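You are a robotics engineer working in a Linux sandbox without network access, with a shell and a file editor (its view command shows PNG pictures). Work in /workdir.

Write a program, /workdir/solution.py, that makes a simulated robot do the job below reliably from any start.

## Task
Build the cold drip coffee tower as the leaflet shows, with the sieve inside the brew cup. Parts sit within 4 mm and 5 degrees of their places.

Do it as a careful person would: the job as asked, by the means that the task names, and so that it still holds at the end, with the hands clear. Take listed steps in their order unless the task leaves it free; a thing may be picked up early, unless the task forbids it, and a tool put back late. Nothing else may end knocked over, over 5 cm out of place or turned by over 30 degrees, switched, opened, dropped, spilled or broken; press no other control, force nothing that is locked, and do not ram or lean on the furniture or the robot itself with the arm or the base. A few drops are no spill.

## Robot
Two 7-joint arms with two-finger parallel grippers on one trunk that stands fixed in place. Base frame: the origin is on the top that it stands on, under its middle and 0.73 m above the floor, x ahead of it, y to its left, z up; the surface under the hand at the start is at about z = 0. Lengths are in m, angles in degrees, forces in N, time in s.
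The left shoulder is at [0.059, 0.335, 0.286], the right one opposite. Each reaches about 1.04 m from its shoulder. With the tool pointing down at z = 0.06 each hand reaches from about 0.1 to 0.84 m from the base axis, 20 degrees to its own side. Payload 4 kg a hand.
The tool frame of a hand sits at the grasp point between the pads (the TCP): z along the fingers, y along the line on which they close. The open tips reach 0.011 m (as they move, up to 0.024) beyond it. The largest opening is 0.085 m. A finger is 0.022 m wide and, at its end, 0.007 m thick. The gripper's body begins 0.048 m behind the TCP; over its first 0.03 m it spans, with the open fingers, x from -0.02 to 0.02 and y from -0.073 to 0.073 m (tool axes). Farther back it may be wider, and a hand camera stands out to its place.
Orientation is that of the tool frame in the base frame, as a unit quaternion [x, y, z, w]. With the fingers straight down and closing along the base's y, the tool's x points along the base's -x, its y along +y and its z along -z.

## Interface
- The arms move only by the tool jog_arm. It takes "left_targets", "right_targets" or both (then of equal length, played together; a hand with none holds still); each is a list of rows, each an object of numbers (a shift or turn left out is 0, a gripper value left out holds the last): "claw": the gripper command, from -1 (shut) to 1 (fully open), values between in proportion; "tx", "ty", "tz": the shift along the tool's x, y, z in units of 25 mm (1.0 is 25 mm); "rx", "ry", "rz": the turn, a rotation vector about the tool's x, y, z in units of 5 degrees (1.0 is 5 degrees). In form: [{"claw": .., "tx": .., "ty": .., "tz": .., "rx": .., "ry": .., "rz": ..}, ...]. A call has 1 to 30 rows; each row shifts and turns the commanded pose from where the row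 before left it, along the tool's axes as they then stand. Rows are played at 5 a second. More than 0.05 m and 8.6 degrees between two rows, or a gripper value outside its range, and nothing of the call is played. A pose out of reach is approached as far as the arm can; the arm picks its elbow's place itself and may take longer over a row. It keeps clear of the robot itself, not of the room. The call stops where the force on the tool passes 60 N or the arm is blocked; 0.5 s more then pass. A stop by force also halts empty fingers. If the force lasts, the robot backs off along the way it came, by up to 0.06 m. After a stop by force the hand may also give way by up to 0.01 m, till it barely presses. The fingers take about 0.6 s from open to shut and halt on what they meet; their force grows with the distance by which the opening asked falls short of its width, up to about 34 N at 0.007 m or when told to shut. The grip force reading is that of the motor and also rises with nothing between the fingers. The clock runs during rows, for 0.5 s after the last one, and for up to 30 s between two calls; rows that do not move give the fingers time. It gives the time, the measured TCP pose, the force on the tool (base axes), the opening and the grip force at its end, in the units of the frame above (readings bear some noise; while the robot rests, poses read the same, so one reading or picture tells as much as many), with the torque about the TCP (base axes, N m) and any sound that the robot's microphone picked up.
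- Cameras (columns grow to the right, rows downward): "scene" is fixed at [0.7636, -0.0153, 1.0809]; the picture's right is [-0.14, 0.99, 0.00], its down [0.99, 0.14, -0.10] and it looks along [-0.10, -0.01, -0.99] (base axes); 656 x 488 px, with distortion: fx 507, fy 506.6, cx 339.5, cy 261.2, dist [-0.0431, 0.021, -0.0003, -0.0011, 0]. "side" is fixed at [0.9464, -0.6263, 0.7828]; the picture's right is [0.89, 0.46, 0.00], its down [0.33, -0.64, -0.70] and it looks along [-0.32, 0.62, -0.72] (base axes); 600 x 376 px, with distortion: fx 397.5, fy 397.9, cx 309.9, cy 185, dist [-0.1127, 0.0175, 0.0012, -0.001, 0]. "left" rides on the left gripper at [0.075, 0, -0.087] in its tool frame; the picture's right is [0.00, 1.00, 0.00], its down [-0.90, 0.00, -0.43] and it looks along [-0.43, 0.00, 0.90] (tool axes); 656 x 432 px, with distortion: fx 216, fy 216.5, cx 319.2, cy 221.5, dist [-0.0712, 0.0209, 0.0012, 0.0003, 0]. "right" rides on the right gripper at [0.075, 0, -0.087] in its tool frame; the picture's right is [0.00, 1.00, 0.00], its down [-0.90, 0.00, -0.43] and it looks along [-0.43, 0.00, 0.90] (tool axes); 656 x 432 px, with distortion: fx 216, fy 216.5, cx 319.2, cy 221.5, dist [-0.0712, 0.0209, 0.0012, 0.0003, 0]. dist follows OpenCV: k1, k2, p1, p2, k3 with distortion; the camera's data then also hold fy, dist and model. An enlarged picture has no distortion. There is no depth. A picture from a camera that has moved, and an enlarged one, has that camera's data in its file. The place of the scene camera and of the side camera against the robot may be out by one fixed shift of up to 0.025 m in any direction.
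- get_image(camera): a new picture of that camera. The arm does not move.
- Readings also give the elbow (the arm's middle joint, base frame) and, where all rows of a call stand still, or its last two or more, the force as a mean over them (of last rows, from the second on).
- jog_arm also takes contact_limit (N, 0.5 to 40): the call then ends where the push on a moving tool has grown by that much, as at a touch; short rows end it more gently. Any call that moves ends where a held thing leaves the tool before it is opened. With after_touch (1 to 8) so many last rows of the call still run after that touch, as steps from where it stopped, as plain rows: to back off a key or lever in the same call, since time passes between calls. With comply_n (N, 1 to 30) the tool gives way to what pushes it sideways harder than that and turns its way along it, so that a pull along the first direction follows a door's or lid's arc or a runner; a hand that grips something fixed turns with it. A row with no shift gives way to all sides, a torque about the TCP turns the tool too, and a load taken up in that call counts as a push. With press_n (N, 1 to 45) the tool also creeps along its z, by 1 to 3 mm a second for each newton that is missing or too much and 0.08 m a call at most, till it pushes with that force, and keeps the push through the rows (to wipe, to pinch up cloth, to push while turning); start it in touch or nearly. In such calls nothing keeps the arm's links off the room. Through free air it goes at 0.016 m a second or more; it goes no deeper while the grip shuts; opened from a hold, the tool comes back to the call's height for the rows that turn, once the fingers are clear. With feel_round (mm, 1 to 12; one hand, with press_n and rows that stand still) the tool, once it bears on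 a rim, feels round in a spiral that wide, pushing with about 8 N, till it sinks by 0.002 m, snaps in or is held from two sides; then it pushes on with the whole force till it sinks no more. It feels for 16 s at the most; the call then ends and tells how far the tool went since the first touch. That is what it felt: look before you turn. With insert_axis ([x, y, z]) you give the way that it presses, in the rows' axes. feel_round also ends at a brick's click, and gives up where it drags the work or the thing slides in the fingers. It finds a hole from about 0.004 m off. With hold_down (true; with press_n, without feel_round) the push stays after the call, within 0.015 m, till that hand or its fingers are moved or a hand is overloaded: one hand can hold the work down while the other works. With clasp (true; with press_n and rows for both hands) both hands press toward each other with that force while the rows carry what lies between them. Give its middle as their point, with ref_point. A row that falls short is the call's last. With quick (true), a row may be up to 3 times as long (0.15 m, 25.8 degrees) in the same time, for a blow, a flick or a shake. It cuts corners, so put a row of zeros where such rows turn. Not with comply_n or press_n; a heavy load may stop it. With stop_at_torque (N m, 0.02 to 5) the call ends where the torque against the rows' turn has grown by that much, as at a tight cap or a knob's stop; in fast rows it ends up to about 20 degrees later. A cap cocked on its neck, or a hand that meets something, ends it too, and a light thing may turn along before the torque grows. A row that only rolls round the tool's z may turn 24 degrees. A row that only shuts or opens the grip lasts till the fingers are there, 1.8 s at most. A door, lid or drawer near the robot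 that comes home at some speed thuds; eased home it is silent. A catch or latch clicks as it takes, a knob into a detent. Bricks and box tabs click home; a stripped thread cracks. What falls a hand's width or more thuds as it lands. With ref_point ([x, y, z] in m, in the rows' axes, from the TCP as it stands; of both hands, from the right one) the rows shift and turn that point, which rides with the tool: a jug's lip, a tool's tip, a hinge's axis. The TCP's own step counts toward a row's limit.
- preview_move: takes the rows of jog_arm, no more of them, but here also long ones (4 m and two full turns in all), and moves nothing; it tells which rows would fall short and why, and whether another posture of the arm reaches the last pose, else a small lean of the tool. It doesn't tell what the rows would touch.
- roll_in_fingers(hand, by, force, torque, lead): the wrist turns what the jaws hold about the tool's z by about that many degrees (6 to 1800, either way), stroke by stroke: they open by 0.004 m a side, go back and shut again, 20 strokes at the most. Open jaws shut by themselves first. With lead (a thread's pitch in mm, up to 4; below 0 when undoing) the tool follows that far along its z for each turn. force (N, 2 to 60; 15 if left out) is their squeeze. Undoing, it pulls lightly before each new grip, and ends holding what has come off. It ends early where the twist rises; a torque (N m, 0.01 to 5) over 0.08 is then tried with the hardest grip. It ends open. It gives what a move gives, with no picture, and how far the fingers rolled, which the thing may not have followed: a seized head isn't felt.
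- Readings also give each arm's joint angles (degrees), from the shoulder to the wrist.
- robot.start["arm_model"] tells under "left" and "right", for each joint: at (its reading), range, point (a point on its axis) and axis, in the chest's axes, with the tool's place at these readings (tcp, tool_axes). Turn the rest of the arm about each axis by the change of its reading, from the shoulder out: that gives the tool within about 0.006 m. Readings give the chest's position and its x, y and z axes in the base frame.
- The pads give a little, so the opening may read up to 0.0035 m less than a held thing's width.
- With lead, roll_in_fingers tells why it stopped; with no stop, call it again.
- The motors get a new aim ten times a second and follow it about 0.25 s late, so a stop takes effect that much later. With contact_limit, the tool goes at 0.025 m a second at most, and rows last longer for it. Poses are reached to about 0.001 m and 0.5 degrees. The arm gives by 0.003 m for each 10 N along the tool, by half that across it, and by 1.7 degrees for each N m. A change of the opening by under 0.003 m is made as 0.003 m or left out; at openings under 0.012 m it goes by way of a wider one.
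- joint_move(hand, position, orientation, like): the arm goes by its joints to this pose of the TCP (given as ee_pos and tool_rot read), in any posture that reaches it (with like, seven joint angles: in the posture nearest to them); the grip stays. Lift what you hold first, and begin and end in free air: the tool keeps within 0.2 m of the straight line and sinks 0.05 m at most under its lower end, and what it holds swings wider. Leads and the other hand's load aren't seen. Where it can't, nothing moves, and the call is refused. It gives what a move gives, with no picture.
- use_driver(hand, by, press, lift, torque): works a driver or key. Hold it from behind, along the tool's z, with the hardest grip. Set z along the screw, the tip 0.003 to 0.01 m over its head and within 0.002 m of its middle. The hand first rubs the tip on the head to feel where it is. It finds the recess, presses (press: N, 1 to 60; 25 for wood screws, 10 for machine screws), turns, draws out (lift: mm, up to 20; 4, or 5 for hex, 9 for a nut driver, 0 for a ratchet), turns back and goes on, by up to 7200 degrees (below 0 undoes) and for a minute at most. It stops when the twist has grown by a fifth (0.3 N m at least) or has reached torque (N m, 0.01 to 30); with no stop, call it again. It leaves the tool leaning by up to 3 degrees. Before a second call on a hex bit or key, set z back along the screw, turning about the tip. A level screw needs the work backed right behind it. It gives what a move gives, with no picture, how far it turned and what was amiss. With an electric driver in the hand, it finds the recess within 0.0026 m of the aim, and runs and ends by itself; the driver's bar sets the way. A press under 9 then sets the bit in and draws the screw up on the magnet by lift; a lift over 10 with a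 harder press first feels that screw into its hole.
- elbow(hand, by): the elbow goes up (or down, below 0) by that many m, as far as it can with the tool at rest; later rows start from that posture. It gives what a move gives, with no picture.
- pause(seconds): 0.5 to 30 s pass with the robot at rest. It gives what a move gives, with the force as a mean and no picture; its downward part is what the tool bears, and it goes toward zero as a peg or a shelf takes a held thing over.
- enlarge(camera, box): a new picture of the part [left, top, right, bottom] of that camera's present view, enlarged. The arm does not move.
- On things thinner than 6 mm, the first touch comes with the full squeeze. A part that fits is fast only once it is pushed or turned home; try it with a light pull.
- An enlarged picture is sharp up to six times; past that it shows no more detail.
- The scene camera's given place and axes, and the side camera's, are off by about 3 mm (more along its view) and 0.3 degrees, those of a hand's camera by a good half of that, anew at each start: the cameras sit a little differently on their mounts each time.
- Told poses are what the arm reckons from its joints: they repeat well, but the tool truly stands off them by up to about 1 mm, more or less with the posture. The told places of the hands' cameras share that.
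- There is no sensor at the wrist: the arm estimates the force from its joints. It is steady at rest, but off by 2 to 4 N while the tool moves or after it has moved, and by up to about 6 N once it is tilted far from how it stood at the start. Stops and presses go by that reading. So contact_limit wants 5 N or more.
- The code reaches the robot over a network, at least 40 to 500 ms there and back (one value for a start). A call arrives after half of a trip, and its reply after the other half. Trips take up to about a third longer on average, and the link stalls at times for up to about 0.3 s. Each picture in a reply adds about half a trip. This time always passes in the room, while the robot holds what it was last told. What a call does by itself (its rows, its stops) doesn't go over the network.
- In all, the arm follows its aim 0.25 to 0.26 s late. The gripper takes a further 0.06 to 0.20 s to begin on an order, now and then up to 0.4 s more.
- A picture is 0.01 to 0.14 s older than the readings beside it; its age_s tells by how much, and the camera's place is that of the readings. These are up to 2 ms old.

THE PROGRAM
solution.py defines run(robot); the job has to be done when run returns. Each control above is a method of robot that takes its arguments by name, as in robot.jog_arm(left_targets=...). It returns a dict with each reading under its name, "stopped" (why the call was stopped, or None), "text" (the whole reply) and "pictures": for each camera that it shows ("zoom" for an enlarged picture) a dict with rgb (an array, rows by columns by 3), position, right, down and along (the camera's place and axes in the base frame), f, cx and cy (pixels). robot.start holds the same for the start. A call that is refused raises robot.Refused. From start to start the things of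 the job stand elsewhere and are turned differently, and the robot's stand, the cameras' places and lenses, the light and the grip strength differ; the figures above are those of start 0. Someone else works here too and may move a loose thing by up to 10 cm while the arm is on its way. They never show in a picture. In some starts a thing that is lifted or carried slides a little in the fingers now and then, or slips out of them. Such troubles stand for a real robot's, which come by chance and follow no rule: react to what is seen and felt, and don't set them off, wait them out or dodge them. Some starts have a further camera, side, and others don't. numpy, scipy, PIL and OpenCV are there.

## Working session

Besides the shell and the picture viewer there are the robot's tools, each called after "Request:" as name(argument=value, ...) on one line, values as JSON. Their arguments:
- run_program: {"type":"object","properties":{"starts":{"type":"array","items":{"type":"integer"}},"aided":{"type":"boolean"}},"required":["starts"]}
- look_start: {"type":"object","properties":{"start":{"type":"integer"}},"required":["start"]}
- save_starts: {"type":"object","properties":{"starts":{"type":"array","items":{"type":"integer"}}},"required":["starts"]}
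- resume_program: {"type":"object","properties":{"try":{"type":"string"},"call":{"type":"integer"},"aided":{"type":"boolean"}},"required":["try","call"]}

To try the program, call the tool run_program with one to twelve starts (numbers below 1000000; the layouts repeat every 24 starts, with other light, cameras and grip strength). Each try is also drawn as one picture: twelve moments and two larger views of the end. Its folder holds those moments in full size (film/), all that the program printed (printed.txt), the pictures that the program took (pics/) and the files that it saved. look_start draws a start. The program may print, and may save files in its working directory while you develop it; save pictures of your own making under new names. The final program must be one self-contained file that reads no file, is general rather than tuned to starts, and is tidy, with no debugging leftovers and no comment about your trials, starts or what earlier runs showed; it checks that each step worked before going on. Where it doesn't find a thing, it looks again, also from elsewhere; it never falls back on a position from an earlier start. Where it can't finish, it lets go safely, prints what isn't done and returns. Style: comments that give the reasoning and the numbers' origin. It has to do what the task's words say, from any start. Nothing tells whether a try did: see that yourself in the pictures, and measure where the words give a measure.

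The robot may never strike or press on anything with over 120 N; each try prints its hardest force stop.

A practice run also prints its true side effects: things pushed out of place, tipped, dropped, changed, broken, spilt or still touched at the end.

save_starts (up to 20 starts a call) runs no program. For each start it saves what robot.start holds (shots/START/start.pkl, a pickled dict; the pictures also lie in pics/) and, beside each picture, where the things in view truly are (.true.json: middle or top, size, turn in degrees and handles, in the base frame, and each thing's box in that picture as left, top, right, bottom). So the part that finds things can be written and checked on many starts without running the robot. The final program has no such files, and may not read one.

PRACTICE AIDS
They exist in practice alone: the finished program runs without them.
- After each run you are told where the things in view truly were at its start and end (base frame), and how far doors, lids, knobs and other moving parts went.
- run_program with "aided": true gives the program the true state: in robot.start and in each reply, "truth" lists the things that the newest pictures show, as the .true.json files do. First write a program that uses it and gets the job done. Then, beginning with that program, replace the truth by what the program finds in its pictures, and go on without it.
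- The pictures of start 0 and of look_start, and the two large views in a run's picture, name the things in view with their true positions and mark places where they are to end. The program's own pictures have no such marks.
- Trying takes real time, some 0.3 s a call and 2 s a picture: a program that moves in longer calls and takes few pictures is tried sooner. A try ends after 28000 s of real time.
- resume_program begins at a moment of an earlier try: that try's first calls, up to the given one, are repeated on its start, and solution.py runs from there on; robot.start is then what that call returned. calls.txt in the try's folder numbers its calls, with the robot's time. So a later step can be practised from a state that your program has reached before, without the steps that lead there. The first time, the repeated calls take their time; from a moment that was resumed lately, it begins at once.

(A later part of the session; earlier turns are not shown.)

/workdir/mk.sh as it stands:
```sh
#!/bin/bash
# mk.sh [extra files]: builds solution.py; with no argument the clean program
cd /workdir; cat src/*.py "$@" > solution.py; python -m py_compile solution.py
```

```bash
cd /workdir; sed -n 300,600p src/g_job.py; cat dev/hook.py
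```

```text
        found = [Thing(thing.shape, thing.pose.raised_to(known.pose.p[2])) for thing, known in zip(found, tower)]
        for view in views:
            # A hand that is tilted far may be half a degree off its told pose, which makes 3 mm at the tower.
            across = spans((4, 4, 0), R=view.pose.R)
            seen, _ = locate_together([view], found, others, across, spans((0.7, 0.7, 1)), count=1, trust=0.08)
            view.shift = found[0].middle - seen[0].middle
        if agreement(views, found, others) < least:
            raise Upset("the tower is not where it was seen")
        moved = found[0].middle - about
        self.table.move_tower(found, norm(moved) > 3.5 * MM or all(thing.shape is not RING for thing in tower))
        return moved

    def sight(self, arm, thing, place, shift, lean):
        """Measures the part with both hands' cameras; it may be so far out (mm, degrees). Tells whether it was seen."""
        table = self.table
        anchors = table.tower if place.support in table.tower else []
        near = np.concatenate([thing.surroundings(shift * MM)] + [anchor.skin for anchor in anchors])
        near = near[(norm(near - place.pose.p - UP * place.entry) < 0.09) | (np.arange(len(near)) < len(thing.skin))]
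        views = [one.look(near, [self.plan.other(one).hand]) for one in (arm, self.plan.other(arm))]
        moved = self.register(views) if anchors else 0
        if arm.load:
            # Between the pads a part can slide and swing, but hardly move across them. A ring's rim has more play.
            guess, ring = arm.pinched(thing), lean / 3 if thing.shape.holes else 0
            coarse = spans((shift, 2, shift), (ring, lean, ring), arm.pose.R)
            fine = spans((1.5, 1, 1.5), (2, 2, 2) if ring else (0.7, 2, 0.7), arm.pose.R)
        else:
            guess = Thing(thing.shape, thing.pose.shifted(moved))
            coarse, fine = leeway(guess, (shift, shift, shift), lean), leeway(guess, (1.5, 1.5, 1.5), 2, 2)
        # Little shows of a part that is down in its place, and that little fits many poses nearly as well.
        trust = 0.15 if norm(thing.pose.p - place.pose.p) < place.drop + 4 * MM else 0.04
        found, value = locate(views, guess, table.things(thing), coarse, fine, trust=trust)
        seen = value > LIKELY if arm.load else likeness(views, found, table.things(thing)) > SEATED
        if seen:
            thing.pose = found.pose
            if arm.load:
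                arm.in_hand = arm.pose.inverse() * thing.pose
        return seen

    @staticmethod
    def seat(thing, place):
        """The thing's pose at the place, turned about its axis as little as it may be."""
        seat = place.pose
        R = turn(swing(thing.pose.axis, seat.axis)) @ thing.pose.R
        if thing.shape.holes:
            R = seat.R @ turn(UP * 120 * DEG * np.round(turn_between(seat.R, R)[2] / (120 * DEG)))
        return Pose(seat.p, R)

    def miss(self, thing, place, lift):
        """How far any point of the thing is from where it would be so high over its seat."""
        return norm(thing.skin - self.seat(thing, place).shifted(UP * lift).at(thing.shape.skin)).max()

    def aim(self, arm, place, lift):
        return self.seat(arm.load, place).shifted(UP * lift) * arm.in_hand.inverse()

    def insert(self, arm, place, dither):
        """Lines the held part up just over its mouth and lowers it in. Tells whether it has got down to its seat."""
        thing, over = arm.load, place.entry + 6 * MM
        for _ in range(4):
            arm.move(self.aim(arm, place, over), 8 * MM, 1 * MM)
            if not self.sight(arm, thing, place, 6, 5) and not self.sight(arm, thing, place, 22, 14):
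                return False
            if self.miss(thing, place, over) < 2.5 * MM:
                break
        else:
            return False
        arm.move(self.aim(arm, place, over - 2 * MM).shifted(dither), within=0.6 * MM)
        left = arm.feel(self.aim(arm, place, place.drop).shifted(dither), 2 * MM)
        if self.sight(arm, thing, place, 5, 5):
            left = max(thing.middle[2] - place.pose.p[2] - place.drop - thing.shape.height / 2,
                       self.miss(thing, place, place.drop) - 2 * MM)
        return left < 3 * MM

    def let_go(self, arm, release):
        arm.load = None
        arm.grip(arm.held_width + 2 * release)
        arm.move(arm.pose.shifted(-arm.pose.axis * 25 * MM), 6 * MM)
        arm.move(arm.pose.shifted(-arm.pose.axis * (HOVER - 25 * MM)), 20 * MM)

    def goal(self, arm, place):
        """The tool's pose for letting go at the place. A part that cannot get there as it is held is put back."""
        thing = arm.load
        _, tool = self.plan.setting(arm, thing, arm.in_hand.inverse(), round(arm.held_width, 3), place)
        if tool is None:
            self.put_back(arm)
            raise Trouble(f"the {thing.shape.name} was held badly")
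        return tool

    def put(self, arm, place):
        """Sets the held part in its place, lets go and checks that it sits there."""
        thing, watcher = arm.load, self.plan.other(arm)
        tool = self.goal(arm, place)
        self.park(watcher)
        self.go(arm, tool.shifted(UP * (place.entry - place.drop + ARRIVAL)))
        self.go(watcher, self.plan.watch_pose(arm, place), 25 * MM)
        watcher.grip(WIDEST)
        # The later attempts are to the side by about a joint's play and chamfer, in case the pictures mislead.
        for dither in (np.zeros(3), np.zeros(3), *(1.2 * MM * around(3))):
            if not self.sight(arm, thing, place, 22, 14):
                raise Trouble(f"the {thing.shape.name} is not seen in the hand")
            if self.insert(arm, place, dither):
                break
            arm.move(arm.pose.shifted(UP * (place.pose.p[2] + place.entry + 15 * MM - thing.pose.p[2])), 6 * MM)
        else:
            raise Upset(f"the {thing.shape.name} does not go in")
        # The play of the joints would add up from storey to storey, so a part is eased toward the base's own axis.
        off = (self.table.foot - thing.middle) * (1, 1, 0)
        if 0.6 * MM < norm(off) < 6 * MM:
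            arm.move(arm.pose.shifted(unit(off) * min(norm(off), 2 * MM)))
        self.let_go(arm, place.release)
        self.check(arm, thing, place)

    def check(self, arm, thing, place):
        """Makes sure that the part sits in its place. The cup hides the sieve from all but a view from above."""
        seat = self.seat(thing, place)
        for attempt in range(3):
            thing.pose = seat
            if attempt:
                eyes = thing.middle + 0.3 * UP + 0.05 * attempt * around(8)
                self.go(arm, self.plan.vantage(arm, thing.middle, eyes, np.zeros(8)), 25 * MM)
            seen = self.sight(arm, thing, place, 4, 3) or self.sight(arm, thing, place, 12, 15)
            if seen and self.miss(thing, place, 0) < 3.5 * MM:
                # Of the measured pose only the play to the side is kept; the rest follows from what bears the part.
                thing.pose = Pose(np.r_[thing.middle[:2], place.pose.p[2]], place.pose.R)
                return
        raise Trouble(f"the {thing.shape.name} does not sit right") if seen else Lost(thing, "is not in its place")

    def set_down(self, arm, tool):
        """Lowers the held part till it is borne, at about that pose of the tool. If that is in a hole, it feels round."""
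        self.go(arm, tool.shifted(UP * 45 * MM))
        for dither in (np.zeros(3), *(3 * MM * around(6)), np.zeros(3)):
            arm.move(arm.pose.raised_to(tool.p[2] + 45 * MM), 8 * MM)
            arm.move(tool.shifted(dither + UP * 40 * MM), within=1 * MM)
            if arm.feel(tool.shifted(dither), 4 * MM) < 6 * MM:
                break
        self.let_go(arm, 4 * MM)

    def put_back(self, arm):
        self.set_down(arm, self.origin * arm.in_hand.inverse())

    # ---- the steps

    def holder(self):
        return next((arm for arm in self.arms if arm.load), None)

    def free_spot(self, thing, axis):
        """The roomiest place on the mat near the thing, within easy reach, for it to rest with its axis that way."""
        low, high = self.table.mat
        resting = Thing(thing.shape, thing.shape.resting(thing.middle, axis, self.table.level))
        shifts = lattice(spans((200, 200, 0)), 20 * MM, 0)[:, :3]
        first, last = resting.box(10 * MM)
        shifts = shifts[np.all((first + shifts > low)[:, :2] & (last + shifts < high)[:, :2], 1)]
        room = self.table.clearance(shifts[:, None] + resting.skin, [thing])
        best = np.argmax(np.minimum(room, 30 * MM) - 0.05 * norm(shifts) - 0.1 * self.table.awkwardness(thing.middle + shifts))
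        spot = Thing(thing.shape, resting.pose.shifted(shifts[best]))
        return Place(spot, (0, 0, 0), 0) if room[best] > 4 * MM else None

    def lay_ready(self, thing, place):
        """Sets the thing on the mat so that it can be taken to the place, if there is a way. Tells whether it has."""
        pose = thing.pose
        # It is to stand, or else to lie with its top toward the robot.
        for axis in [UP] * int(thing.shape.stands) + [thing.shape.lying(way) for way in around(8)[[4, 3, 5, 2, 6]]]:
            spot = self.free_spot(thing, axis)
            if spot is None:
                continue
            thing.pose = spot.pose
            onward = self.plan.choose([thing], place)
            thing.pose = pose
            choice = onward and self.plan.choose([thing], spot)
            if choice:
                arm = self.take(choice, spot)
                self.set_down(arm, self.goal(arm, spot))
                return True
        return False

    def shove(self, thing):
        """Pushes a part that no grasp gets at into the open."""
        plan = self.plan.shoving(thing)
        if plan:
            arm, start, end = plan
            self.park(self.plan.other(arm))
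            arm.grip(0)
            self.go(arm, start.shifted(-start.axis * HOVER))
            arm.move(start.shifted(-start.axis * 40 * MM), 15 * MM, 1 * MM)
            if arm.feel(start, 4 * MM) < 3 * MM:
                arm.feel(end, 4 * MM)
            arm.move(arm.pose.shifted(-arm.pose.axis * HOVER), 10 * MM)
            raise Lost(thing, "had to be pushed into the open")

    def bring(self, shape, place):
        """Brings a part of that shape to the place. If no one grasp suits both ends, it only makes it ready for that."""
        arm = self.holder()
        if arm and (arm.load.shape is not shape or self.failures % 3 == 0):
            self.put_back(arm)
        if not self.holder():
            things = [thing for thing in self.table.loose if thing.shape is shape]
            if not things:
                raise Trouble(f"no {shape.name} is found")
            choice = self.plan.choose(things, place)
            if not choice:
                if not self.verify(things[0]):
                    raise Lost(things[0], "is not where it was seen")
                choice = self.plan.choose(things, place)
            if not choice:
                if not self.lay_ready(things[0], place):
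                    self.shove(things[0])
                raise Trouble(f"the {shape.name} could not be taken as it lay")
            arm = self.take(choice, place)
        thing = arm.load
        self.put(arm, place)
        return thing

    def pick_up_reservoir(self):
        """A reservoir that has toppled off its stand leans on other parts or may roll into them, so it is seen to first."""
        table = self.table
        for thing in table.loose:
            if thing.shape is RESERVOIR and (not thing.upright or any(arm.load is thing for arm in self.arms)):
                if table.stand:
                    self.verify(table.stand)
                    table.stand.pose = Pose(table.stand.pose.p).raised_to(table.level)
                    self.bring(RESERVOIR, Place(table.stand, (0, 0, 1), 16))
                elif not self.failures:
                    self.lay_ready(thing, Place(table.tower[0], (0, 0, 210), 29))
                return self.survey()

    def steps_left(self):
        return [step for step in STEPS if step not in self.table.seated]

    def next_step(self):
        step = self.steps_left()[0]
        shape, support, *figures = STEPS[step]
        if step == 1 and self.failures < TRIES - 3:
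            self.pick_up_reservoir()
        thing = self.bring(shape, Place(self.table.seated[support], *figures))
        self.table.loose.remove(thing)
        self.table.seated[step] = thing

    def build(self):
        """Takes stock and does the next step, over and over; so after any trouble it goes on from what it finds."""
        upset = False
        for _ in range(len(STEPS) * TRIES):
            try:
                if not self.table.tower:
                    self.get_ready()
                self.survey()
                if upset or not self.steps_left():
                    self.audit()
                if not self.steps_left():
                    return
                self.next_step()
                upset, self.failures = False, 0
            except self.setbacks as trouble:
                print(f"Trouble: {trouble}.")
                if isinstance(trouble, Lost):
                    self.table.lose(trouble.thing)
                upset, self.failures = isinstance(trouble, Upset), self.failures + 1
                if self.failures == TRIES:
                    return
            self.plan.whim = 0.7 * np.clip(self.failures - 1, 0, 4)

    def finish(self):
        """Lets go of what is still held, takes the hands clear and tells what is not done."""
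        for arm in self.arms:
            try:
                if arm.load:
                    self.put_back(arm)
                if self.table.tower:
                    self.park(arm)
            except self.setbacks as trouble:
                print(f"Trouble: {trouble}.")
        undone = [STEPS[step][0].name for step in self.steps_left()]
        print("Not in place: " + ", ".join(undone) + "." if undone else "The tower is built.")


def run(robot):
    job = Job(robot)
    try:
        job.build()
    finally:
        job.finish()


# ================= development hook (never in the final program)
import pickle as _pk, time as _tm, traceback as _tb, os as _os
_LOG = open('log.txt', 'w'); _S = dict(n=0, job=None, t0=_tm.time())
np.set_printoptions(precision=2, suppress=True, linewidth=200)
def log(*a):
    j = _S['job']; print('%6.1f' % (j.arms[0].readings['time_s'] if j else 0), *a, file=_LOG, flush=True)
def _th(t):
    return (t.shape.name, np.array(t.pose.p), np.array(t.pose.R))
def _vw(v):
    return dict(pic=dict(rgb=cv2.imencode('.png', (v.rgb * 255 + 0.5).astype(np.uint8))[1], position=np.array(v.told.p), right=np.array(v.told.R[:, 0]), down=np.array(v.told.R[:, 1]),
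                         along=np.array(v.told.R[:, 2]), f=v.f, cx=v.centre[0], cy=v.centre[1]), name=v.camera.name, error=v.camera.error.copy(), offset=np.array(v.camera.offset), mat=v.camera.mat,
                shift=np.array(v.shift), hands=[(np.array(h.pose.p), np.array(h.pose.R), h.low, h.high) for h in v.hands])
def _dump(tag, **kw):
    _S['n'] += 1; name = 'd%03d_%s.pkl' % (_S['n'], tag.replace(' ', '_'))
    _pk.dump(kw, open(name, 'wb')); return name
def _desc(t):
    return '%s %s tilt %.1f' % (t.shape.name, np.round(t.pose.p * 1000, 1), angle(t.pose.axis, UP) / DEG)
def _wrap(owner, name, after=None, before=None):
    old = owner[name] if isinstance(owner, dict) else getattr(owner, name)
    def new(*a, **k):
        t = _tm.process_time(); b = before(*a, **k) if before else None
        r = old(*a, **k)
        if after: after(r, b, _tm.process_time() - t, *a, **k)
        return r
    if isinstance(owner, dict): owner[name] = new
    else: setattr(owner, name, new)
def _loc(r, b, dt, views, thing, others, coarse, fine, coloured=False, count=3, trust=0):
    if coloured: return
    n = _dump('loc_' + thing.shape.name, views=[_vw(v) for v in views], thing=_th(thing), found=_th(r[0]), others=[_th(o) for o in others], coarse=coarse, fine=fine)
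    log('  locate', n[:4], _desc(r[0]), 'moved', (r[0].middle - thing.middle) * 1000, '%.1fdeg' % (norm(turn_between(thing.pose.R, r[0].pose.R)) / DEG), 'agr', np.array([agreement([v], [r[0]], others) for v in views]), 'shifts', *[v.shift * 1000 for v in views], '%.1fs' % dt)
_wrap(globals(), 'locate', _loc)
def _find(r, b, dt, self, shape, views, places, fallen=False):
    if not fallen: return
    n = _dump('find_' + shape.name, views=[_vw(v) for v in views], places=places, tower=[_th(t) for t in self.tower], fixtures=[_th(t) for t in self.fixtures], loose=[_th(t) for t in self.loose], level=self.level, truth=_S['truth'], changes=self.changes)
    log('FIND', n[:4], shape.name, '%.1fs' % dt, views[0].camera.name, 'changes', self.changes is not None and int(self.changes.sum()))
    for t, v in r[:5]: log('     ', _desc(t), '%.2f' % v, 'credit', self.credit(t))
_wrap(Table, 'find', _find)
_wrap(Table, 'gather', lambda r, b, dt, self, views: (log('gather %.1fs' % dt, 'missing', [s.name for s in self.missing()], 'stand', self.stand and _desc(self.stand)), [log('   ', _desc(t), '%.2f' % likeness([best_view(views, t.middle)], t, self.things(t))) for t in self.loose]))
_wrap(Job, 'verify', lambda r, b, dt, self, t: log('  VERIFY', r, _desc(t)))
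_wrap(Job, 'inspect', lambda r, b, dt, self, arm, t, h: log('  inspected', _desc(t), '%.2f' % r))
_wrap(Planner, 'shoving', lambda r, b, dt, self, t: log('SHOVE', _desc(t), r and (r[0].name, r[1].at(UP * fingertip(0)) * 1000, (r[2].p - r[1].p) * 1000, r[1].axis), '%.1fs' % dt))
def _confirm(r, b, dt, self, views, things):
    n = _dump('confirm', views=[_vw(v) for v in views], things=[_th(t) for t in things], all=[_th(t) for t in self.things()]) if r else '-'
    log('  confirm', n[:4], [(t.shape.name, round(float(likeness([best_view(views, t.middle)], t, self.things(t))), 2)) for t in things], 'ABSENT' * bool(r), [t.shape.name for t in r])
_wrap(Table, 'confirm', _confirm)
_wrap(globals(), 'calibrate', lambda r, b, dt, views, *a: log('calibrate', views[0].camera.name, _desc(r), views[0].camera.error[:3] * 1000, views[0].camera.error[3:] / DEG, np.array([agreement([v], [r], ()) for v in views]), *[v.shift * 1000 for v in views]))
_wrap(Planner, 'choose', lambda r, b, dt, *a: log('CHOOSE', r and (r[0].name, _desc(r[1]), 'tilt %.0f' % (angle(r[2].pose.axis, -UP) / DEG), r[2].pose.p * 1000, 'slack', r[2].slack, 'cost %.2f' % r[2].cost), '%.1fs' % dt))
def _move(r, b, dt, self, goal, *a, **k):
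    e = norm(self.pose.p - goal.p) * 1000
    j = np.array(self.readings[self.name + '_joint angles'])
    if _S.get('verbose') or e > 2 or np.any(np.abs(j) > (168, 120, 168, 142, 168, 114, 170)):
        log('    move', self.name, goal.p, 'err %.1f mm %.2f deg' % (e, norm(turn_between(self.pose.R, goal.R)) / DEG), 'j', j.round().astype(int), 'pred', np.round(np.array(self.posture(self.pose)[1:]) / DEG).astype(int), 'strain %.2f' % self.strain(self.pose))
_wrap(Arm, 'move', _move)
_wrap(Arm, 'feel', lambda r, b, dt, self, *a: log('  feel', self.name, 'left %.1f' % (r * 1000), 'F', np.array(self.readings[self.name + '_ft_force']), 'j', np.round(self.readings[self.name + '_joint angles']).astype(int), self.readings['stopped'] or ''))
_wrap(Arm, 'grip', lambda r, b, dt, self, w: log('  grip', self.name, '%.1f -> %.1f' % (w * 1000, self.opening * 1000), self.readings[self.name + '_gripper_force']))
def _jog(r, b, dt, self, *a, **k):
    t = self.readings['text'].split('time_s')[0].strip()
    snd = [l for l in self.readings['text'].split('\n') if 'sound' in l.lower() or 'heard' in l.lower()]
    if len(t) > 2 or snd: log('    TEXT', t[:200], snd)
_wrap(Arm, 'jog', _jog)
_wrap(Planner, 'route', lambda r, b, dt, self, arm, goal: (dt > 3 or _S.get('verbose')) and log('    route', arm.name, len(r), '%.1fs' % dt))
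_wrap(Job, 'insert', lambda r, b, dt, self, arm, place, d: log('  insert', r, 'miss %.1f' % (self.miss(arm.load, place, place.drop) * 1000)))
_wrap(Job, 'next_step', lambda r, b, dt, self: log('PLACED', _desc(self.table.tower[-1]), 'off', (self.table.tower[-1].middle - self.table.foot)[:2] * 1000, 'cpu %.0f real %.0f' % (dt, _tm.time() - _S['t0'])))
_old_trouble = Trouble.__init__
def _tr(self, msg): _old_trouble(self, msg); log('TROUBLE', msg)
Trouble.__init__ = _tr
def dev(job, robot):
    job.build(); job.finish()
# ---- snapshots for resume_program
import io as _io, base64 as _b64, zlib as _zl
class _Pk(_pk.Pickler):
    def persistent_id(self, o):
        if o is _S.get('robot'): return ('robot',)
        if o is _S['robot'].Refused: return ('refused',)
        if isinstance(o, np.ndarray) and o.dtype == np.float32 and o.ndim == 3: return ('zip', _zl.compress((np.clip(o, 0, 1) * 255 + 0.5).astype(np.uint8).tobytes()), o.shape)
        if isinstance(o, Shape): return ('shape', o.name)
        if isinstance(o, type) and globals().get(o.__name__) is o: return ('class', o.__name__)
        if isinstance(o, np.ndarray) and o.dtype == np.uint8 and o.ndim == 3: return ('image', o.shape)
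class _Up(_pk.Unpickler):
    def persistent_load(self, i):
        if i[0] == 'robot': return _S['robot']
        if i[0] == 'refused': return _S['robot'].Refused
        if i[0] == 'zip': return np.frombuffer(_zl.decompress(i[1]), np.uint8).reshape(i[2]) / np.float32(255)
        if i[0] == 'image': return np.zeros(i[1], np.uint8)
        if i[0] == 'class': return globals()[i[1]]
        return next(s for s in globals().values() if isinstance(s, Shape) and s.name == i[1])
def _snap(tag):
    f = _io.BytesIO(); _Pk(f).dump(_S['job']); name = 's%04d_%s.pkl' % (_S['calls'], tag.replace(' ', '_'))
    open(name, 'wb').write(f.getvalue()); log('SNAP', name)
_SEEN = {}
def _truth(tr):
    _S['truth'] = tr; j = _S['job']
    for t in (tr['things'] if isinstance(tr, dict) else tr):
        if t['name'] in ('green counter mat', 'platter'): continue
        c = np.array(t.get('centre', (0, 0, 0))); old = _SEEN.setdefault(t['name'], [])
        if not any(norm(c - o) < 0.004 for o in old):
            old.append(c)
            if _S['calls'] > 12 and not any(norm(x.middle - c) < 0.004 for x in j.table.things()) and not any(a.load and norm(a.load.middle - c) < 0.004 for a in j.arms): log('      TRUTH', t['name'], c * 1000, 'tilt', t.get('tilt'))
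class _Counted:
    def __init__(self, robot): self._r = robot; self.start = robot.start; self.Refused = robot.Refused
    def __getattr__(self, name):
        def call(**k):
            _S['calls'] += 1
            if _S.get('pending'): _truth(_S.pop('pending'))
            r = getattr(self._r, name)(**k)
            if r.get('truth'): _S['pending'] = r['truth']; _S['truth'] = r['truth']
            return r
        return call
_wrap(Job, 'next_step', lambda r, b, dt, self: _snap('step%d' % (len(self.table.tower) - 1)))
_wrap(Job, 'get_ready', lambda r, b, dt, self: _snap('ready'))
_wrap(Job, 'survey', None, lambda self: self.failures and _snap('survey'))
_RESUME = None
def run(robot):
    robot = _S['robot'] = _Counted(robot); _S['truth'] = robot.start.get('truth'); _S['calls'] = 0
    if _RESUME:
        _S['calls'] = _RESUME[0]; job = _Up(_io.BytesIO(_zl.decompress(_b64.b64decode(_RESUME[1])))).load()
        fresh = Table()
        if 'tower' in vars(job.table): job.table.seated = dict(enumerate(vars(job.table).pop('tower')))
        if 'mat' in vars(job): job.table.mat = vars(job).pop('mat'); job.table.last_view, job.table.last_parts = job.table.first_view, job.table.first_parts
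        for k, v in vars(fresh).items(): vars(job.table).setdefault(k, v)
    else:
        job = Job(robot)
    _S['job'] = job
    try:
        if _RESUME and 'survey' in _RESUME[2]:
            job.failures = min(job.failures, 1)
        dev(job, robot)
    except Exception:
        log(_tb.format_exc()); print(_tb.format_exc()[-1200:])
    import resource; log('END real %.0f rss %d MB' % (_tm.time() - _S['t0'], resource.getrusage(0).ru_maxrss / 1024))
_wrap(Arm, 'unwind', lambda r, b, dt, self, g: list(b) != list(self.readings[self.name + '_joint angles']) and log('TEXT UNWIND', self.name, b, self.readings[self.name + '_joint angles'], self.pose.p, self.readings['text'][:150]), lambda self, g: list(self.readings[self.name + '_joint angles']))
_wrap(Job, 'audit', lambda r, b, dt, self: log('AUDIT ok'), lambda self: log('AUDIT begins'))
import sys as _sys
_old_likeness = likeness
def likeness(views, thing, others):
    r = _old_likeness(views, thing, others); who = _sys._getframe(1).f_code.co_name
    if who in ('audit', 'sight'): log('  LIKE', who, thing.shape.name, '%.2f' % r, 'agr %.2f' % agreement(views, [thing], others), 'marks', [len(v.marks([thing], others, 5)[0]) for v in views])
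    return r
_wrap(Arm, 'raise_elbow', lambda r, b, dt, self: abs(b[0]) > 12 * DEG and log('    ELBOW', self.name, '%.0f -> %.0f' % (b[0] / DEG, self.swivel / DEG), 'tool moved %.1f mm %.2f deg' % (norm(self.pose.p - b[1].p) * 1000, norm(turn_between(b[1].R, self.pose.R)) / DEG), 'dt %.1f' % (self.readings['time_s'] - b[2]), self.readings['text'].split('time_s')[0].strip()[:100]), lambda self: (self.swivel, self.pose, self.readings['time_s']))
```

```bash
cd /workdir; ./mk.sh dev/hook.py; cat src/c_vision.py | sed -n 1,420p
```

```text
# ---------------------------------------------------------------- seeing

DIRECTIONS = 8  # an edge's direction is told in steps of 22.5 degrees
MAT = 8 * MM  # about the level of the mat's top; the hands' cameras measure it
COLOURS = ("dark", "light", "grey", "brass", "blue", "black")


class Camera:
    """What is learnt about one camera: how it sits off its told place, and the mat's colour in it."""

    def __init__(self, robot, name):
        self.robot, self.name, self.lens = robot, name, robot.start["pictures"][name]
        self.size = np.array(self.lens["rgb"].shape[1::-1])
        self.error = np.zeros(6)  # shift and turn in the camera's own axes
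        self.offset = np.zeros(3)  # shift in the base axes
        self.mat = None

    def look(self, eye, points=None, hands=()):
        """A view from the told pose eye that frames the points, or the whole picture."""
        low, high = np.zeros(2), self.size
        if points is not None:
            q = eye.shifted(self.offset).local(points)
            rays = np.clip(q[:, :2] / np.maximum(q[:, 2:], 0.02), -2, 2)
            square = dot(rays, rays)[:, None]
            k1, k2 = self.lens.get("dist", (0, 0))[:2]
            pixels = rays * (1 + k1 * square + k2 * square ** 2) * self.lens["f"] + (self.lens["cx"], self.lens["cy"])
            low, high = np.clip(pixels.min(0), 0, self.size), np.clip(pixels.max(0), 0, self.size)
            # Past six times there is no more detail, and a square frame keeps the scale moderate.
            half = np.minimum(max(np.max(high - low), self.size[0] / 6), self.size) / 2
            middle = np.clip((low + high) / 2, half, self.size - half)
            low, high = middle - half, middle + half
        box = [int(value) for value in (*low, *high)]
        picture = self.robot.enlarge(camera=self.name, box=box)["pictures"]["zoom"]
        # A hand camera's told place is off the arm's by a shift that does not turn with the hand, so the arm's is used.
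        return View(dict(picture, position=eye.p), self, hands)


class View:
    """An enlarged picture, which has no distortion, with the hands that may stand in front of things in it."""

    def __init__(self, picture, camera, hands=()):
        self.camera, self.hands = camera, list(hands)
        self.told = camera_pose(picture)
        self.shift = np.zeros(3)  # what this one picture is off by
        self.f, self.centre = picture["f"], np.array([picture["cx"], picture["cy"]])
        self.rgb = np.asarray(picture["rgb"], np.float32) / 255
        self.size = np.array(self.rgb.shape[1::-1])
        # The root evens out the contrast between the dark and the bright parts.
        self.tone = cv2.GaussianBlur(np.sqrt(self.rgb + 0.01), (0, 0), 0.8)
        self.layers_at = {}

    @property
    def pose(self):
        error = self.camera.error
        return (self.told * Pose(error[:3], turn(error[3:]))).shifted(self.camera.offset + self.shift)

    def project(self, points):
        q = self.pose.local(points)
        return q[..., :2] / np.maximum(q[..., 2:], 1e-3) * self.f + self.centre

    def slopes(self, points, about):
        """Pixels that each point moves for a shift along each base axis and a turn about that point: N x 2 x 6."""
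        pose = self.pose
        q = pose.local(points)
        depth = np.maximum(q[:, 2], 1e-3)[:, None, None]
        shifts = self.f / depth * (pose.R.T[None, :2] - q[:, :2, None] / depth * pose.R[:, 2])
        return np.concatenate([shifts, np.cross((points - about)[:, None], shifts)], 2)

    def scale(self, point):
        """Pixels per metre at that point."""
        return self.f / np.maximum(self.pose.local(point)[..., 2], 0.03)

    def on_level(self, pixels, z):
        """Where the rays through these pixels meet the level z."""
        pose = self.pose
        rays = np.c_[(pixels - self.centre) / self.f, np.ones(len(pixels))] @ pose.R.T
        return pose.p + rays * ((z - pose.p[2]) / np.minimum(rays[:, 2], -1e-3))[:, None]

    def frames(self, points):
        pixels = self.project(points)
        return np.all((pixels > 3) & (pixels < self.size - 4), -1)

    def shows(self, points, blockers=()):
        return self.frames(points) & in_sight(points, self.pose.p, list(blockers) + self.hands)

    def marks(self, things, others, spacing):
        """Points and tangents along the visible edges of the things, so many pixels apart, or less on thin ones."""
        points, tangents = [], []
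        for thing in things:
            step = min(spacing / self.scale(thing.middle), thing.shape.radius / 4)
            own = thing.shape.edges(thing.pose.local(self.pose.p), step)
            points.append(thing.pose.at(own[0]))
            tangents.append(own[1] @ thing.pose.R.T)
        points, tangents = np.concatenate(points), np.concatenate(tangents)
        seen = self.shows(points, list(things) + list(others))
        return points[seen], tangents[seen]

    def normals(self, points, tangents):
        along = unit(np.einsum("nij,nj->ni", self.slopes(points, points)[..., :3], tangents))
        return along[:, ::-1] * (1, -1)

    def layers(self, shrink):
        """Maps from 0 to 1, made so many times smaller: one for each edge direction, then one for each colour."""
        if shrink not in self.layers_at:
            tone, rgb = (cv2.resize(image, None, fx=1 / shrink, fy=1 / shrink, interpolation=cv2.INTER_AREA)
                         for image in (self.tone, self.rgb))
            gx, gy = (cv2.Sobel(tone, cv2.CV_32F, *order) / 8 for order in ((1, 0), (0, 1)))
            c, s = (gx * gx - gy * gy).mean(2), 2 * (gx * gy).mean(2)
            power = np.hypot(c, s) + 1e-12
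            strength = power / (power + (0.006 + 3 * np.median(power) ** 0.5) ** 2)
            maps = []
            for twice in np.arange(DIRECTIONS) * 2 * np.pi / DIRECTIONS:
                facing = np.maximum((c * np.cos(twice) + s * np.sin(twice)) / power, 0)
                maps.append(cv2.GaussianBlur((strength * facing ** 2).astype(np.float32), (0, 0), 0.7))
            # A blank border takes the points that a shift moves out of the picture.
            maps = np.stack(maps + colour_maps(rgb, self.camera.mat))
            self.layers_at[shrink] = np.pad(maps, ((0, 0), (1, 1), (1, 1)))
        return self.layers_at[shrink]

    def nearest_edges(self, pixels, normals, reach):
        """How many normals' lengths away the best edge within reach lies, and how clear it is, from 0 to 1."""
        if len(pixels) == 0:
            return np.zeros(0), np.zeros(0)
        offsets = np.arange(-reach - 1, reach + 1.01, 0.5)
        line = pixels[:, None] + offsets[None, :, None] * normals[:, None]
        across = 0
        for side in (-1.2, 0, 1.2):
            at = (line + side * normals[:, None, ::-1] * (1, -1)).astype(np.float32)
            across = across + cv2.remap(self.tone, at[..., 0], at[..., 1], cv2.INTER_LINEAR,
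                                        borderMode=cv2.BORDER_REPLICATE) / 3
        slope = np.sqrt(((across[:, 2:] - across[:, :-2]) ** 2).mean(2))
        before, here, after = slope[:, :-2], slope[:, 1:-1], slope[:, 2:]
        grain = 0.004 + 2 * np.percentile(slope, 10)
        clear = here ** 2 / (here ** 2 + grain ** 2) * ((here > before) & (here >= after))
        best = np.argmax(clear * np.sqrt(here) * np.exp(-(offsets[2:-2] / reach) ** 2 * 1.5), 1)
        pick = np.arange(len(pixels)), best
        bend = np.minimum(before[pick] - 2 * here[pick] + after[pick], -1e-9)
        return offsets[2:-2][best] + np.clip(0.25 * (before[pick] - after[pick]) / bend, -0.25, 0.25), clear[pick]

    def misses(self, points, tangents, about, reach):
        """For edge points: the steps to the real edge, their slopes for a twist, and a weight that spares outliers.

        A step is a pixel, or 0.3 mm where that is more: no size here is known more closely.
        """
        normals = self.normals(points, tangents)
        step = np.maximum(self.scale(points) * 0.3 * MM, 1)[:, None]
        miss, clear = self.nearest_edges(self.project(points), normals * step, reach)
        slopes = np.einsum("ni,nij->nj", normals / step, self.slopes(points, about))
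        return miss, slopes, clear * np.maximum(1 - (miss / reach) ** 2, 0) ** 2


def in_sight(points, eye, blockers):
    seen = np.ones(len(points), bool)
    for blocker in blockers:
        seen[seen] = ~blocker.blocks(points[seen], eye)
    return seen


def camera_pose(picture):
    axes = np.stack([picture[key] for key in ("right", "down", "along")], 1)
    return Pose(picture["position"], Rotation.from_matrix(axes).as_matrix())


def tints(rgb):
    """Log ratios of red and of blue to green, and log brightness: the first two hardly change with the light's strength."""
    logs = np.log(rgb + 0.03)
    return logs[..., 0] - logs[..., 1], logs[..., 2] - logs[..., 1], logs.max(-1)


def find_mat(view):
    """The mat's colour, and points all over it. It is the one large, pale green thing within the arms' reach."""
    rgb = cv2.GaussianBlur(view.rgb, (0, 0), 1.5)
    points = view.on_level(np.argwhere(np.ones(rgb.shape[:2]))[:, ::-1], MAT).reshape(rgb.shape)
    red, blue, bright = tints(rgb)
    # A warm or cold light trades red for blue and leaves their sum alone: -0.16 on the mat, 0 on grey. Wood is redder.
    green = (red + blue < -0.08) & (red < 0.05) & (blue < 0) & (bright > np.log(0.25))
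    green &= (np.abs(points[..., 0] - 0.6) < 0.35) & (np.abs(points[..., 1]) < 0.75)
    green = cv2.morphologyEx(green.astype(np.uint8), cv2.MORPH_OPEN, np.ones((3, 3)))
    count, labels, stats, _ = cv2.connectedComponentsWithStats(green)
    if count < 2:
        raise Trouble("the mat is not in sight")
    areas = stats[1:, cv2.CC_STAT_AREA]
    mat = np.isin(labels, 1 + np.flatnonzero(areas > 0.15 * areas.max()))
    return np.median(rgb[mat], 0), points[mat]


def colour_maps(rgb, mat):
    """How much each pixel looks like each of COLOURS, taken against the mat so that cast and exposure drop out."""
    def above(value, limit, width):
        return np.clip((value - limit) / width + 0.5, 0, 1)

    red, blue, bright = (here - there for here, there in zip(tints(cv2.GaussianBlur(rgb, (0, 0), 0.6)), tints(mat)))
    # Measured (warm, pink): steel and china (-0.04, 0.16), light wood (0.3 to 0.8, 0.05), dark wood (0.1 to 0.6, 0.25).
    warm, pink = red - blue, red + blue
    dim = above(-bright, 0.45, 0.4)
    light = above(warm, 0.17, 0.12) * above(-pink, -0.17, 0.08)
    grey = above(pink, 0.08, 0.06) * above(-np.abs(warm + 0.03), -0.13, 0.1) * above(bright, -0.9, 0.3)
    maps = dict(dark=np.maximum(above(pink, 0.16, 0.06) * above(warm, 0.04, 0.08), above(warm, 0.1, 0.12) * dim),
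                light=light, grey=grey, brass=np.maximum(light, grey), blue=above(-warm, 0.17, 0.16), black=dim)
    return [maps[name].astype(np.float32) for name in COLOURS]


class Template:
    """What things at about these poses look like in one view, to be scored at many twists."""

    def __init__(self, view, things, others, blur, coloured=False):
        about = things[0].middle
        shrink = max(1.0, round(2 * blur * view.scale(about)) / 2)
        self.layers = view.layers(shrink)
        points, tangents = view.marks(things, others, 3 * shrink)
        normals = view.normals(points, tangents)
        self.layer = np.round(np.arctan2(normals[:, 1], normals[:, 0]) / np.pi * DIRECTIONS).astype(int) % DIRECTIONS
        self.count, self.weights = len(points), np.zeros(0)
        if coloured:
            spots, colours, self.weights = self.paint(view, things, others)
            points, self.layer = np.r_[points, spots], np.r_[self.layer, DIRECTIONS + colours]
        # The points as (column, row, 1) times their depth, which a small twist changes in proportion.
        lens = np.r_[np.c_[np.eye(2) * view.f, view.centre + 0.5 + shrink] / shrink, [UP]] @ view.pose.R.T
        self.points = (lens @ (points - view.pose.p).T).astype(np.float32)
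        self.slopes = np.concatenate(np.broadcast_arrays(lens[:, None], np.cross(points - about, lens[:, None])), 2)

    @staticmethod
    def paint(view, things, others):
        """The first thing's visible spots of colour, their colours' numbers, and weights that average them."""
        thing = things[0]
        spots = thing.pose.at(np.concatenate([r * around(10) + UP * z for _, r, z in thing.shape.paint]))
        colours = np.repeat([COLOURS.index(colour) for colour, _, _ in thing.shape.paint], 10)
        seen = view.shows(spots, [*things, *others])
        spots, colours, weights = spots[seen], colours[seen], np.full(seen.sum(), 1 / max(seen.sum(), 1))
        if thing.shape is RESERVOIR and seen.any():
            # Its glass is full of false edges; but nothing else is blue, so blue just outside it speaks against a pose.
            halo = thing.surroundings(9 * MM)[::3]
            rays = halo[:, None] + unit(view.pose.p - halo)[:, None] * np.arange(-100, 100, 5)[:, None] * MM
            halo = halo[thing.gap(rays).min(1) > 4 * MM]
            against = np.full(len(halo), -2 / max(len(halo), 1))
            return np.r_[spots, halo], np.r_[colours, [colours[0]] * len(halo)].astype(int), np.r_[weights, against]
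        return spots, colours, weights

    def shares(self, twists):
        """For each twist, from 0 to 1: the share of the edges that are there, and how well the colours suit."""
        x, y, depth = self.points[:, None] + twists.astype(np.float32) @ np.swapaxes(self.slopes, 1, 2).astype(np.float32)
        height, width = self.layers.shape[1:]
        values = self.layers[self.layer, np.clip(y / depth, 0, height - 1).astype(np.int32),
                             np.clip(x / depth, 0, width - 1).astype(np.int32)]
        colours = np.maximum(values[:, self.count:] @ self.weights, 0) if len(self.weights) else np.ones(len(twists))
        return values[:, :self.count].sum(1) / max(self.count, 12), 0.3 + 0.7 * colours

    def scores(self, twists):
        return np.concatenate([np.prod(self.shares(twists[first:first + 4000]), 0) for first in range(0, len(twists), 4000)])


def spans(shift, lean=(0, 0, 0), R=np.eye(3)):
    """Twists as columns: shifts (mm) along the axes of R and turns (degrees) about them, less those that are 0."""
    sizes = np.r_[np.multiply(shift, MM), np.multiply(lean, DEG)]
    return (np.kron(np.eye(2), R) * sizes)[:, sizes > 0]


def leeway(thing, shift, lean, spin=0):
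    """Shifts along the base axes, leans across the thing's axis, and a spin about it if it has holes to show one."""
    return np.c_[spans(shift), spans((0, 0, 0), (lean, lean, spin if thing.shape.holes else 0), thing.pose.R)]


def lattice(free, step, size, most=np.inf):
    """Twists up to each column of free, spaced so that a thing of that size moves by step from one to the next."""
    lengths = norm(free[:3].T) + size * norm(free[3:].T)
    counts = np.minimum(np.round(lengths / step), most).astype(int)
    lines = [np.arange(-count, count + 1) * step / length for count, length in zip(counts, lengths)]
    return np.stack(np.meshgrid(*lines), -1).reshape(-1, len(lines)) @ free.T


def peaks(views, things, others, free, coloured=False, count=1):
    """The things, moved together to each of the best few matches within free, sought from coarse to fine."""
    size = things[0].shape.bound

    def apart(twists):
        return norm(twists[:, :3]) + size * norm(twists[:, 3:])

    def rate(templates, twists):  # of equal matches the nearest wins
        return sum(template.scores(twists) * template.count ** 0.5 for template in templates) - 1e-3 * apart(twists)

    coarse = min(2.4 * MM, size / 18, apart(free.T).max() / 3)
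    while np.prod(2 * np.round(apart(free.T) / coarse) + 1) > 30000:
        coarse *= 1.1
    twists = lattice(free, coarse, size)
    scores = rate([Template(view, things, others, coarse, coloured) for view in views], twists)
    for _ in range(count):
        best = twists[np.argmax(scores)]
        scores[apart(twists - best) < 3.5 * coarse] = -1
        found, blur = things, coarse
        while True:
            found = [thing.twisted(best, found[0].middle) for thing in found]
            if blur < 0.7 * MM:
                break
            blur *= 0.6
            templates = [Template(view, found, others, blur, coloured) for view in views]
            best, steps = np.zeros(6), lattice(free, blur, size, 1)
            for _ in range(3):
                best = best + steps[np.argmax(rate(templates, best + steps))]
        yield found


def search(views, things, others, free):
    return next(peaks(views, things, others, free))


def spun(views, things, others):
    """The things, turned together about the first one's axis to where its three holes match best."""
    first = things[0]
    options = [[thing.twisted(np.r_[0, 0, 0, first.pose.axis * spin * DEG], first.middle) for thing in things]
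               for spin in range(-60, 60, 2)]
    scores = [sum(Template(view, option, others, MM).scores(np.zeros((1, 6)))[0] for view in views) for option in options]
    return options[np.argmax(scores)]


def refine(views, things, others, free, reaches=(4, 3, 2, 2)):
    """The twist about the first thing's middle that lays the edges on those seen. free's columns are likely twists."""
    about = things[0].middle
    marks = [view.marks(things, others, 5) for view in views]
    amounts = np.zeros(free.shape[1])
    for reach in reaches:
        move = Pose(np.zeros(3)).twisted(free @ amounts, about)
        normal, right = np.eye(len(amounts)), -amounts
        for view, (points, tangents) in zip(views, marks):
            miss, slopes, weights = view.misses(move.at(points), tangents @ move.R.T, about, reach)
            weighted = (slopes @ free).T * discounted(weights)
            normal, right = normal + weighted @ slopes @ free, right + weighted @ miss
        amounts = amounts + np.linalg.solve(normal, right)
    return free @ amounts


def discounted(weights):
    """Points along one outline err together, so a view counts as 30 independent points of 0.5 px at the most."""
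    return weights * min(1, 30 / max(weights.sum(), 1)) / 0.5 ** 2


def agreement(views, things, others):
    """The share of the visible edges that are found where they should be."""
    found = np.concatenate([view.misses(*view.marks(things, others, 5), things[0].middle, 2.5)[2] for view in views])
    return found.sum() / max(len(found), 25)


def locate_together(views, things, others, coarse, fine, coloured=False, count=3, trust=0.04):
    """The things as they fit the views best, sought within coarse and then fitted within fine, and their agreement.

    Unless another pose agrees better by more than trust, they are taken to be about where they were expected.
    """
    fits = []
    for start in [things, *peaks(views, things, others, coarse, coloured, count)]:
        twist = refine(views, start, others, fine)
        found = [thing.twisted(twist, start[0].middle) for thing in start]
        fits.append((found, agreement(views, found, others)))
    return max(fits, key=lambda fit: fit[1] + trust * (fit is fits[0]))


def locate(views, thing, *rest, **options):
    (found,), value = locate_together(views, [thing], *rest, **options)
    return found, value


def right_way_round(views, thing, others):
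    """The lying thing, or the same end for end: its long body fits either way, so its brass tip has to tell."""
    def evidence(one):
        r, z = one.shape.tip
        spots = one.pose.at(np.concatenate([r * around(12) + UP * (z + along * MM) for along in (-2, 0, 2)]))
        total = 0
        for view in views:
            column, row = view.project(spots[view.shows(spots, [one, *others])]).round().astype(int).T + 1
            # Gleams leave about 0.7 of a real tip yellow, and a hidden one counts neither way.
            total += np.sum(view.layers(1.0)[DIRECTIONS + COLOURS.index("light"), row, column] - 0.4)
        return total

    return max(thing, thing.reversed(), key=evidence) if thing.shape.tip else thing


def calibrate(views, thing, free):
    """Fits a hand camera's error, and the thing's pose, to views of it from several sides.

    The camera is told to within about 2.5 mm and 0.2 degrees, and the arm adds some tenths of a mm at each posture.
    """
    camera, about = views[0].camera, thing.middle
    mount, wobble = np.diag([2.5 * MM] * 3 + [0.2 * DEG] * 3), 0.4 * MM
    count = free.shape[1]
    amounts = np.zeros(count + 6 + 3 * len(views))
    for step, reach in enumerate((2, 5, 3, 2, 2)):
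        now = thing.twisted(free @ amounts[:count], about)
        normal, right = np.eye(len(amounts)), -amounts
        for index, view in enumerate(views):
            own = slice(count + 6 + 3 * index, count + 9 + 3 * index)
            view.shift = wobble * amounts[own]
            points, tangents = view.marks([now], (), 5)
            miss, slopes, weights = view.misses(points, tangents, about, reach)
            eye, shift = view.pose, slopes[:, :3]
            if step == 0:  # too far out as yet to tell which edge is which, so the match as a whole leads
                miss = shift @ (search([view], [now], (), spans((10, 10, 0)))[0].middle - now.middle)
                weights = np.ones(len(miss))
            rows = np.zeros((len(miss), len(amounts)))
            rows[:, :count] = slopes @ free
            rows[:, count:count + 6] = -np.c_[shift @ eye.R, np.cross(points - eye.p, shift) @ eye.R] @ mount
            rows[:, own] = -shift * wobble
            weighted = rows.T * discounted(weights)
            normal, right = normal + weighted @ rows, right + weighted @ miss
        amounts = amounts + np.linalg.solve(normal, right)
        camera.error = mount @ amounts[count:count + 6]
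    return thing.twisted(free @ amounts[:count], about)
```

Request:
run_program(starts=[222], aided=true)

```text
start 222: the program ran to its end; ended at 6172 s after 2548 calls; force stops 0; side effects: none; picture: runs/034_start222/film.png
truly, at the start (base frame, m): long post middle [0.695, -0.275, 0.085], turned 90.0 degrees; short post middle [0.695, 0.225, 0.058], turned 90.0 degrees; long post middle [0.695, -0.335, 0.085], turned 90.0 degrees; short post middle [0.695, 0.285, 0.058], turned 90.0 degrees; long post middle [0.695, -0.395, 0.085], turned 90.0 degrees; short post middle [0.695, 0.345, 0.058], turned 90.0 degrees; wooden ring middle [0.525, -0.345, 0.023], turned 90.0 degrees; wooden ring middle [0.525, 0.295, 0.023], turned 90.0 degrees; small carafe middle [0.478, -0.215, 0.049], turned -158.0 degrees; steel brew cup middle [0.59, -0.19, 0.038], turned 90.0 degrees; coffee sieve middle [0.702, -0.107, 0.03], turned -82.0 degrees; white drip dish middle [0.585, 0.151, 0.019], turned -155.0 degrees; blue water reservoir middle [0.483, 0.102, 0.06], turned 14.0 degrees; reservoir lid middle [0.683, 0.113, 0.018], turned 1.0 degrees; brass valve rod middle [0.704, 0.026, 0.057], turned 90.0 degrees; tower base middle [0.55, -0.025, 0.021], turned 90.0 degrees
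truly, at the end (base frame, m): long post middle [0.574, 0.187, 0.019], turned 122.0 degrees; short post middle [0.655, -0.272, 0.019], turned 164.0 degrees; long post middle [0.657, 0.098, 0.082], turned -73.0 degrees; short post middle [0.666, -0.086, 0.019], turned -30.0 degrees; long post middle [0.681, 0.045, 0.019], turned 152.0 degrees; short post middle [0.377, -0.117, 0.011], turned 177.0 degrees; wooden ring middle [0.569, 0.113, 0.073], turned -9.0 degrees; wooden ring middle [0.476, -0.224, 0.012], turned 84.0 degrees; small carafe middle [0.647, 0.251, 0.049], turned -1.0 degrees; steel brew cup middle [0.567, 0.112, 0.073], turned -65.0 degrees; coffee sieve middle [0.561, 0.108, 0.067], turned 129.0 degrees; white drip dish middle [0.409, -0.35, 0.016], turned -30.0 degrees; blue water reservoir middle [0.512, 0.05, 0.038], turned 27.0 degrees; reservoir lid middle [0.758, 0.121, 0.016], turned 22.0 degrees; brass valve rod middle [0.705, 0.025, 0.056], turned 90.0 degrees
Trouble: something was heard to fall.
Trouble: parts have come off the tower.
Trouble: something was heard to fall.
Trouble: parts have come off the tower.
Trouble: something was heard to fall.
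Trouble: the left arm was stopped: stopped in row 4 (left hand): the held thing left the tool; the commanded pose is now the measured one.
Trouble: parts have come off the tower.
Trouble: the left arm was stopped: stopped in row 7 (left hand): the held thing left the tool; the commanded pose is now the measured one.
Trouble: no carafe is found.
Trouble: no carafe is found.
Not in place: carafe, long post, long post, long post, ring, cup, sieve, dish, short post, short post, short post, ring, reservoir, lid, rod.
```

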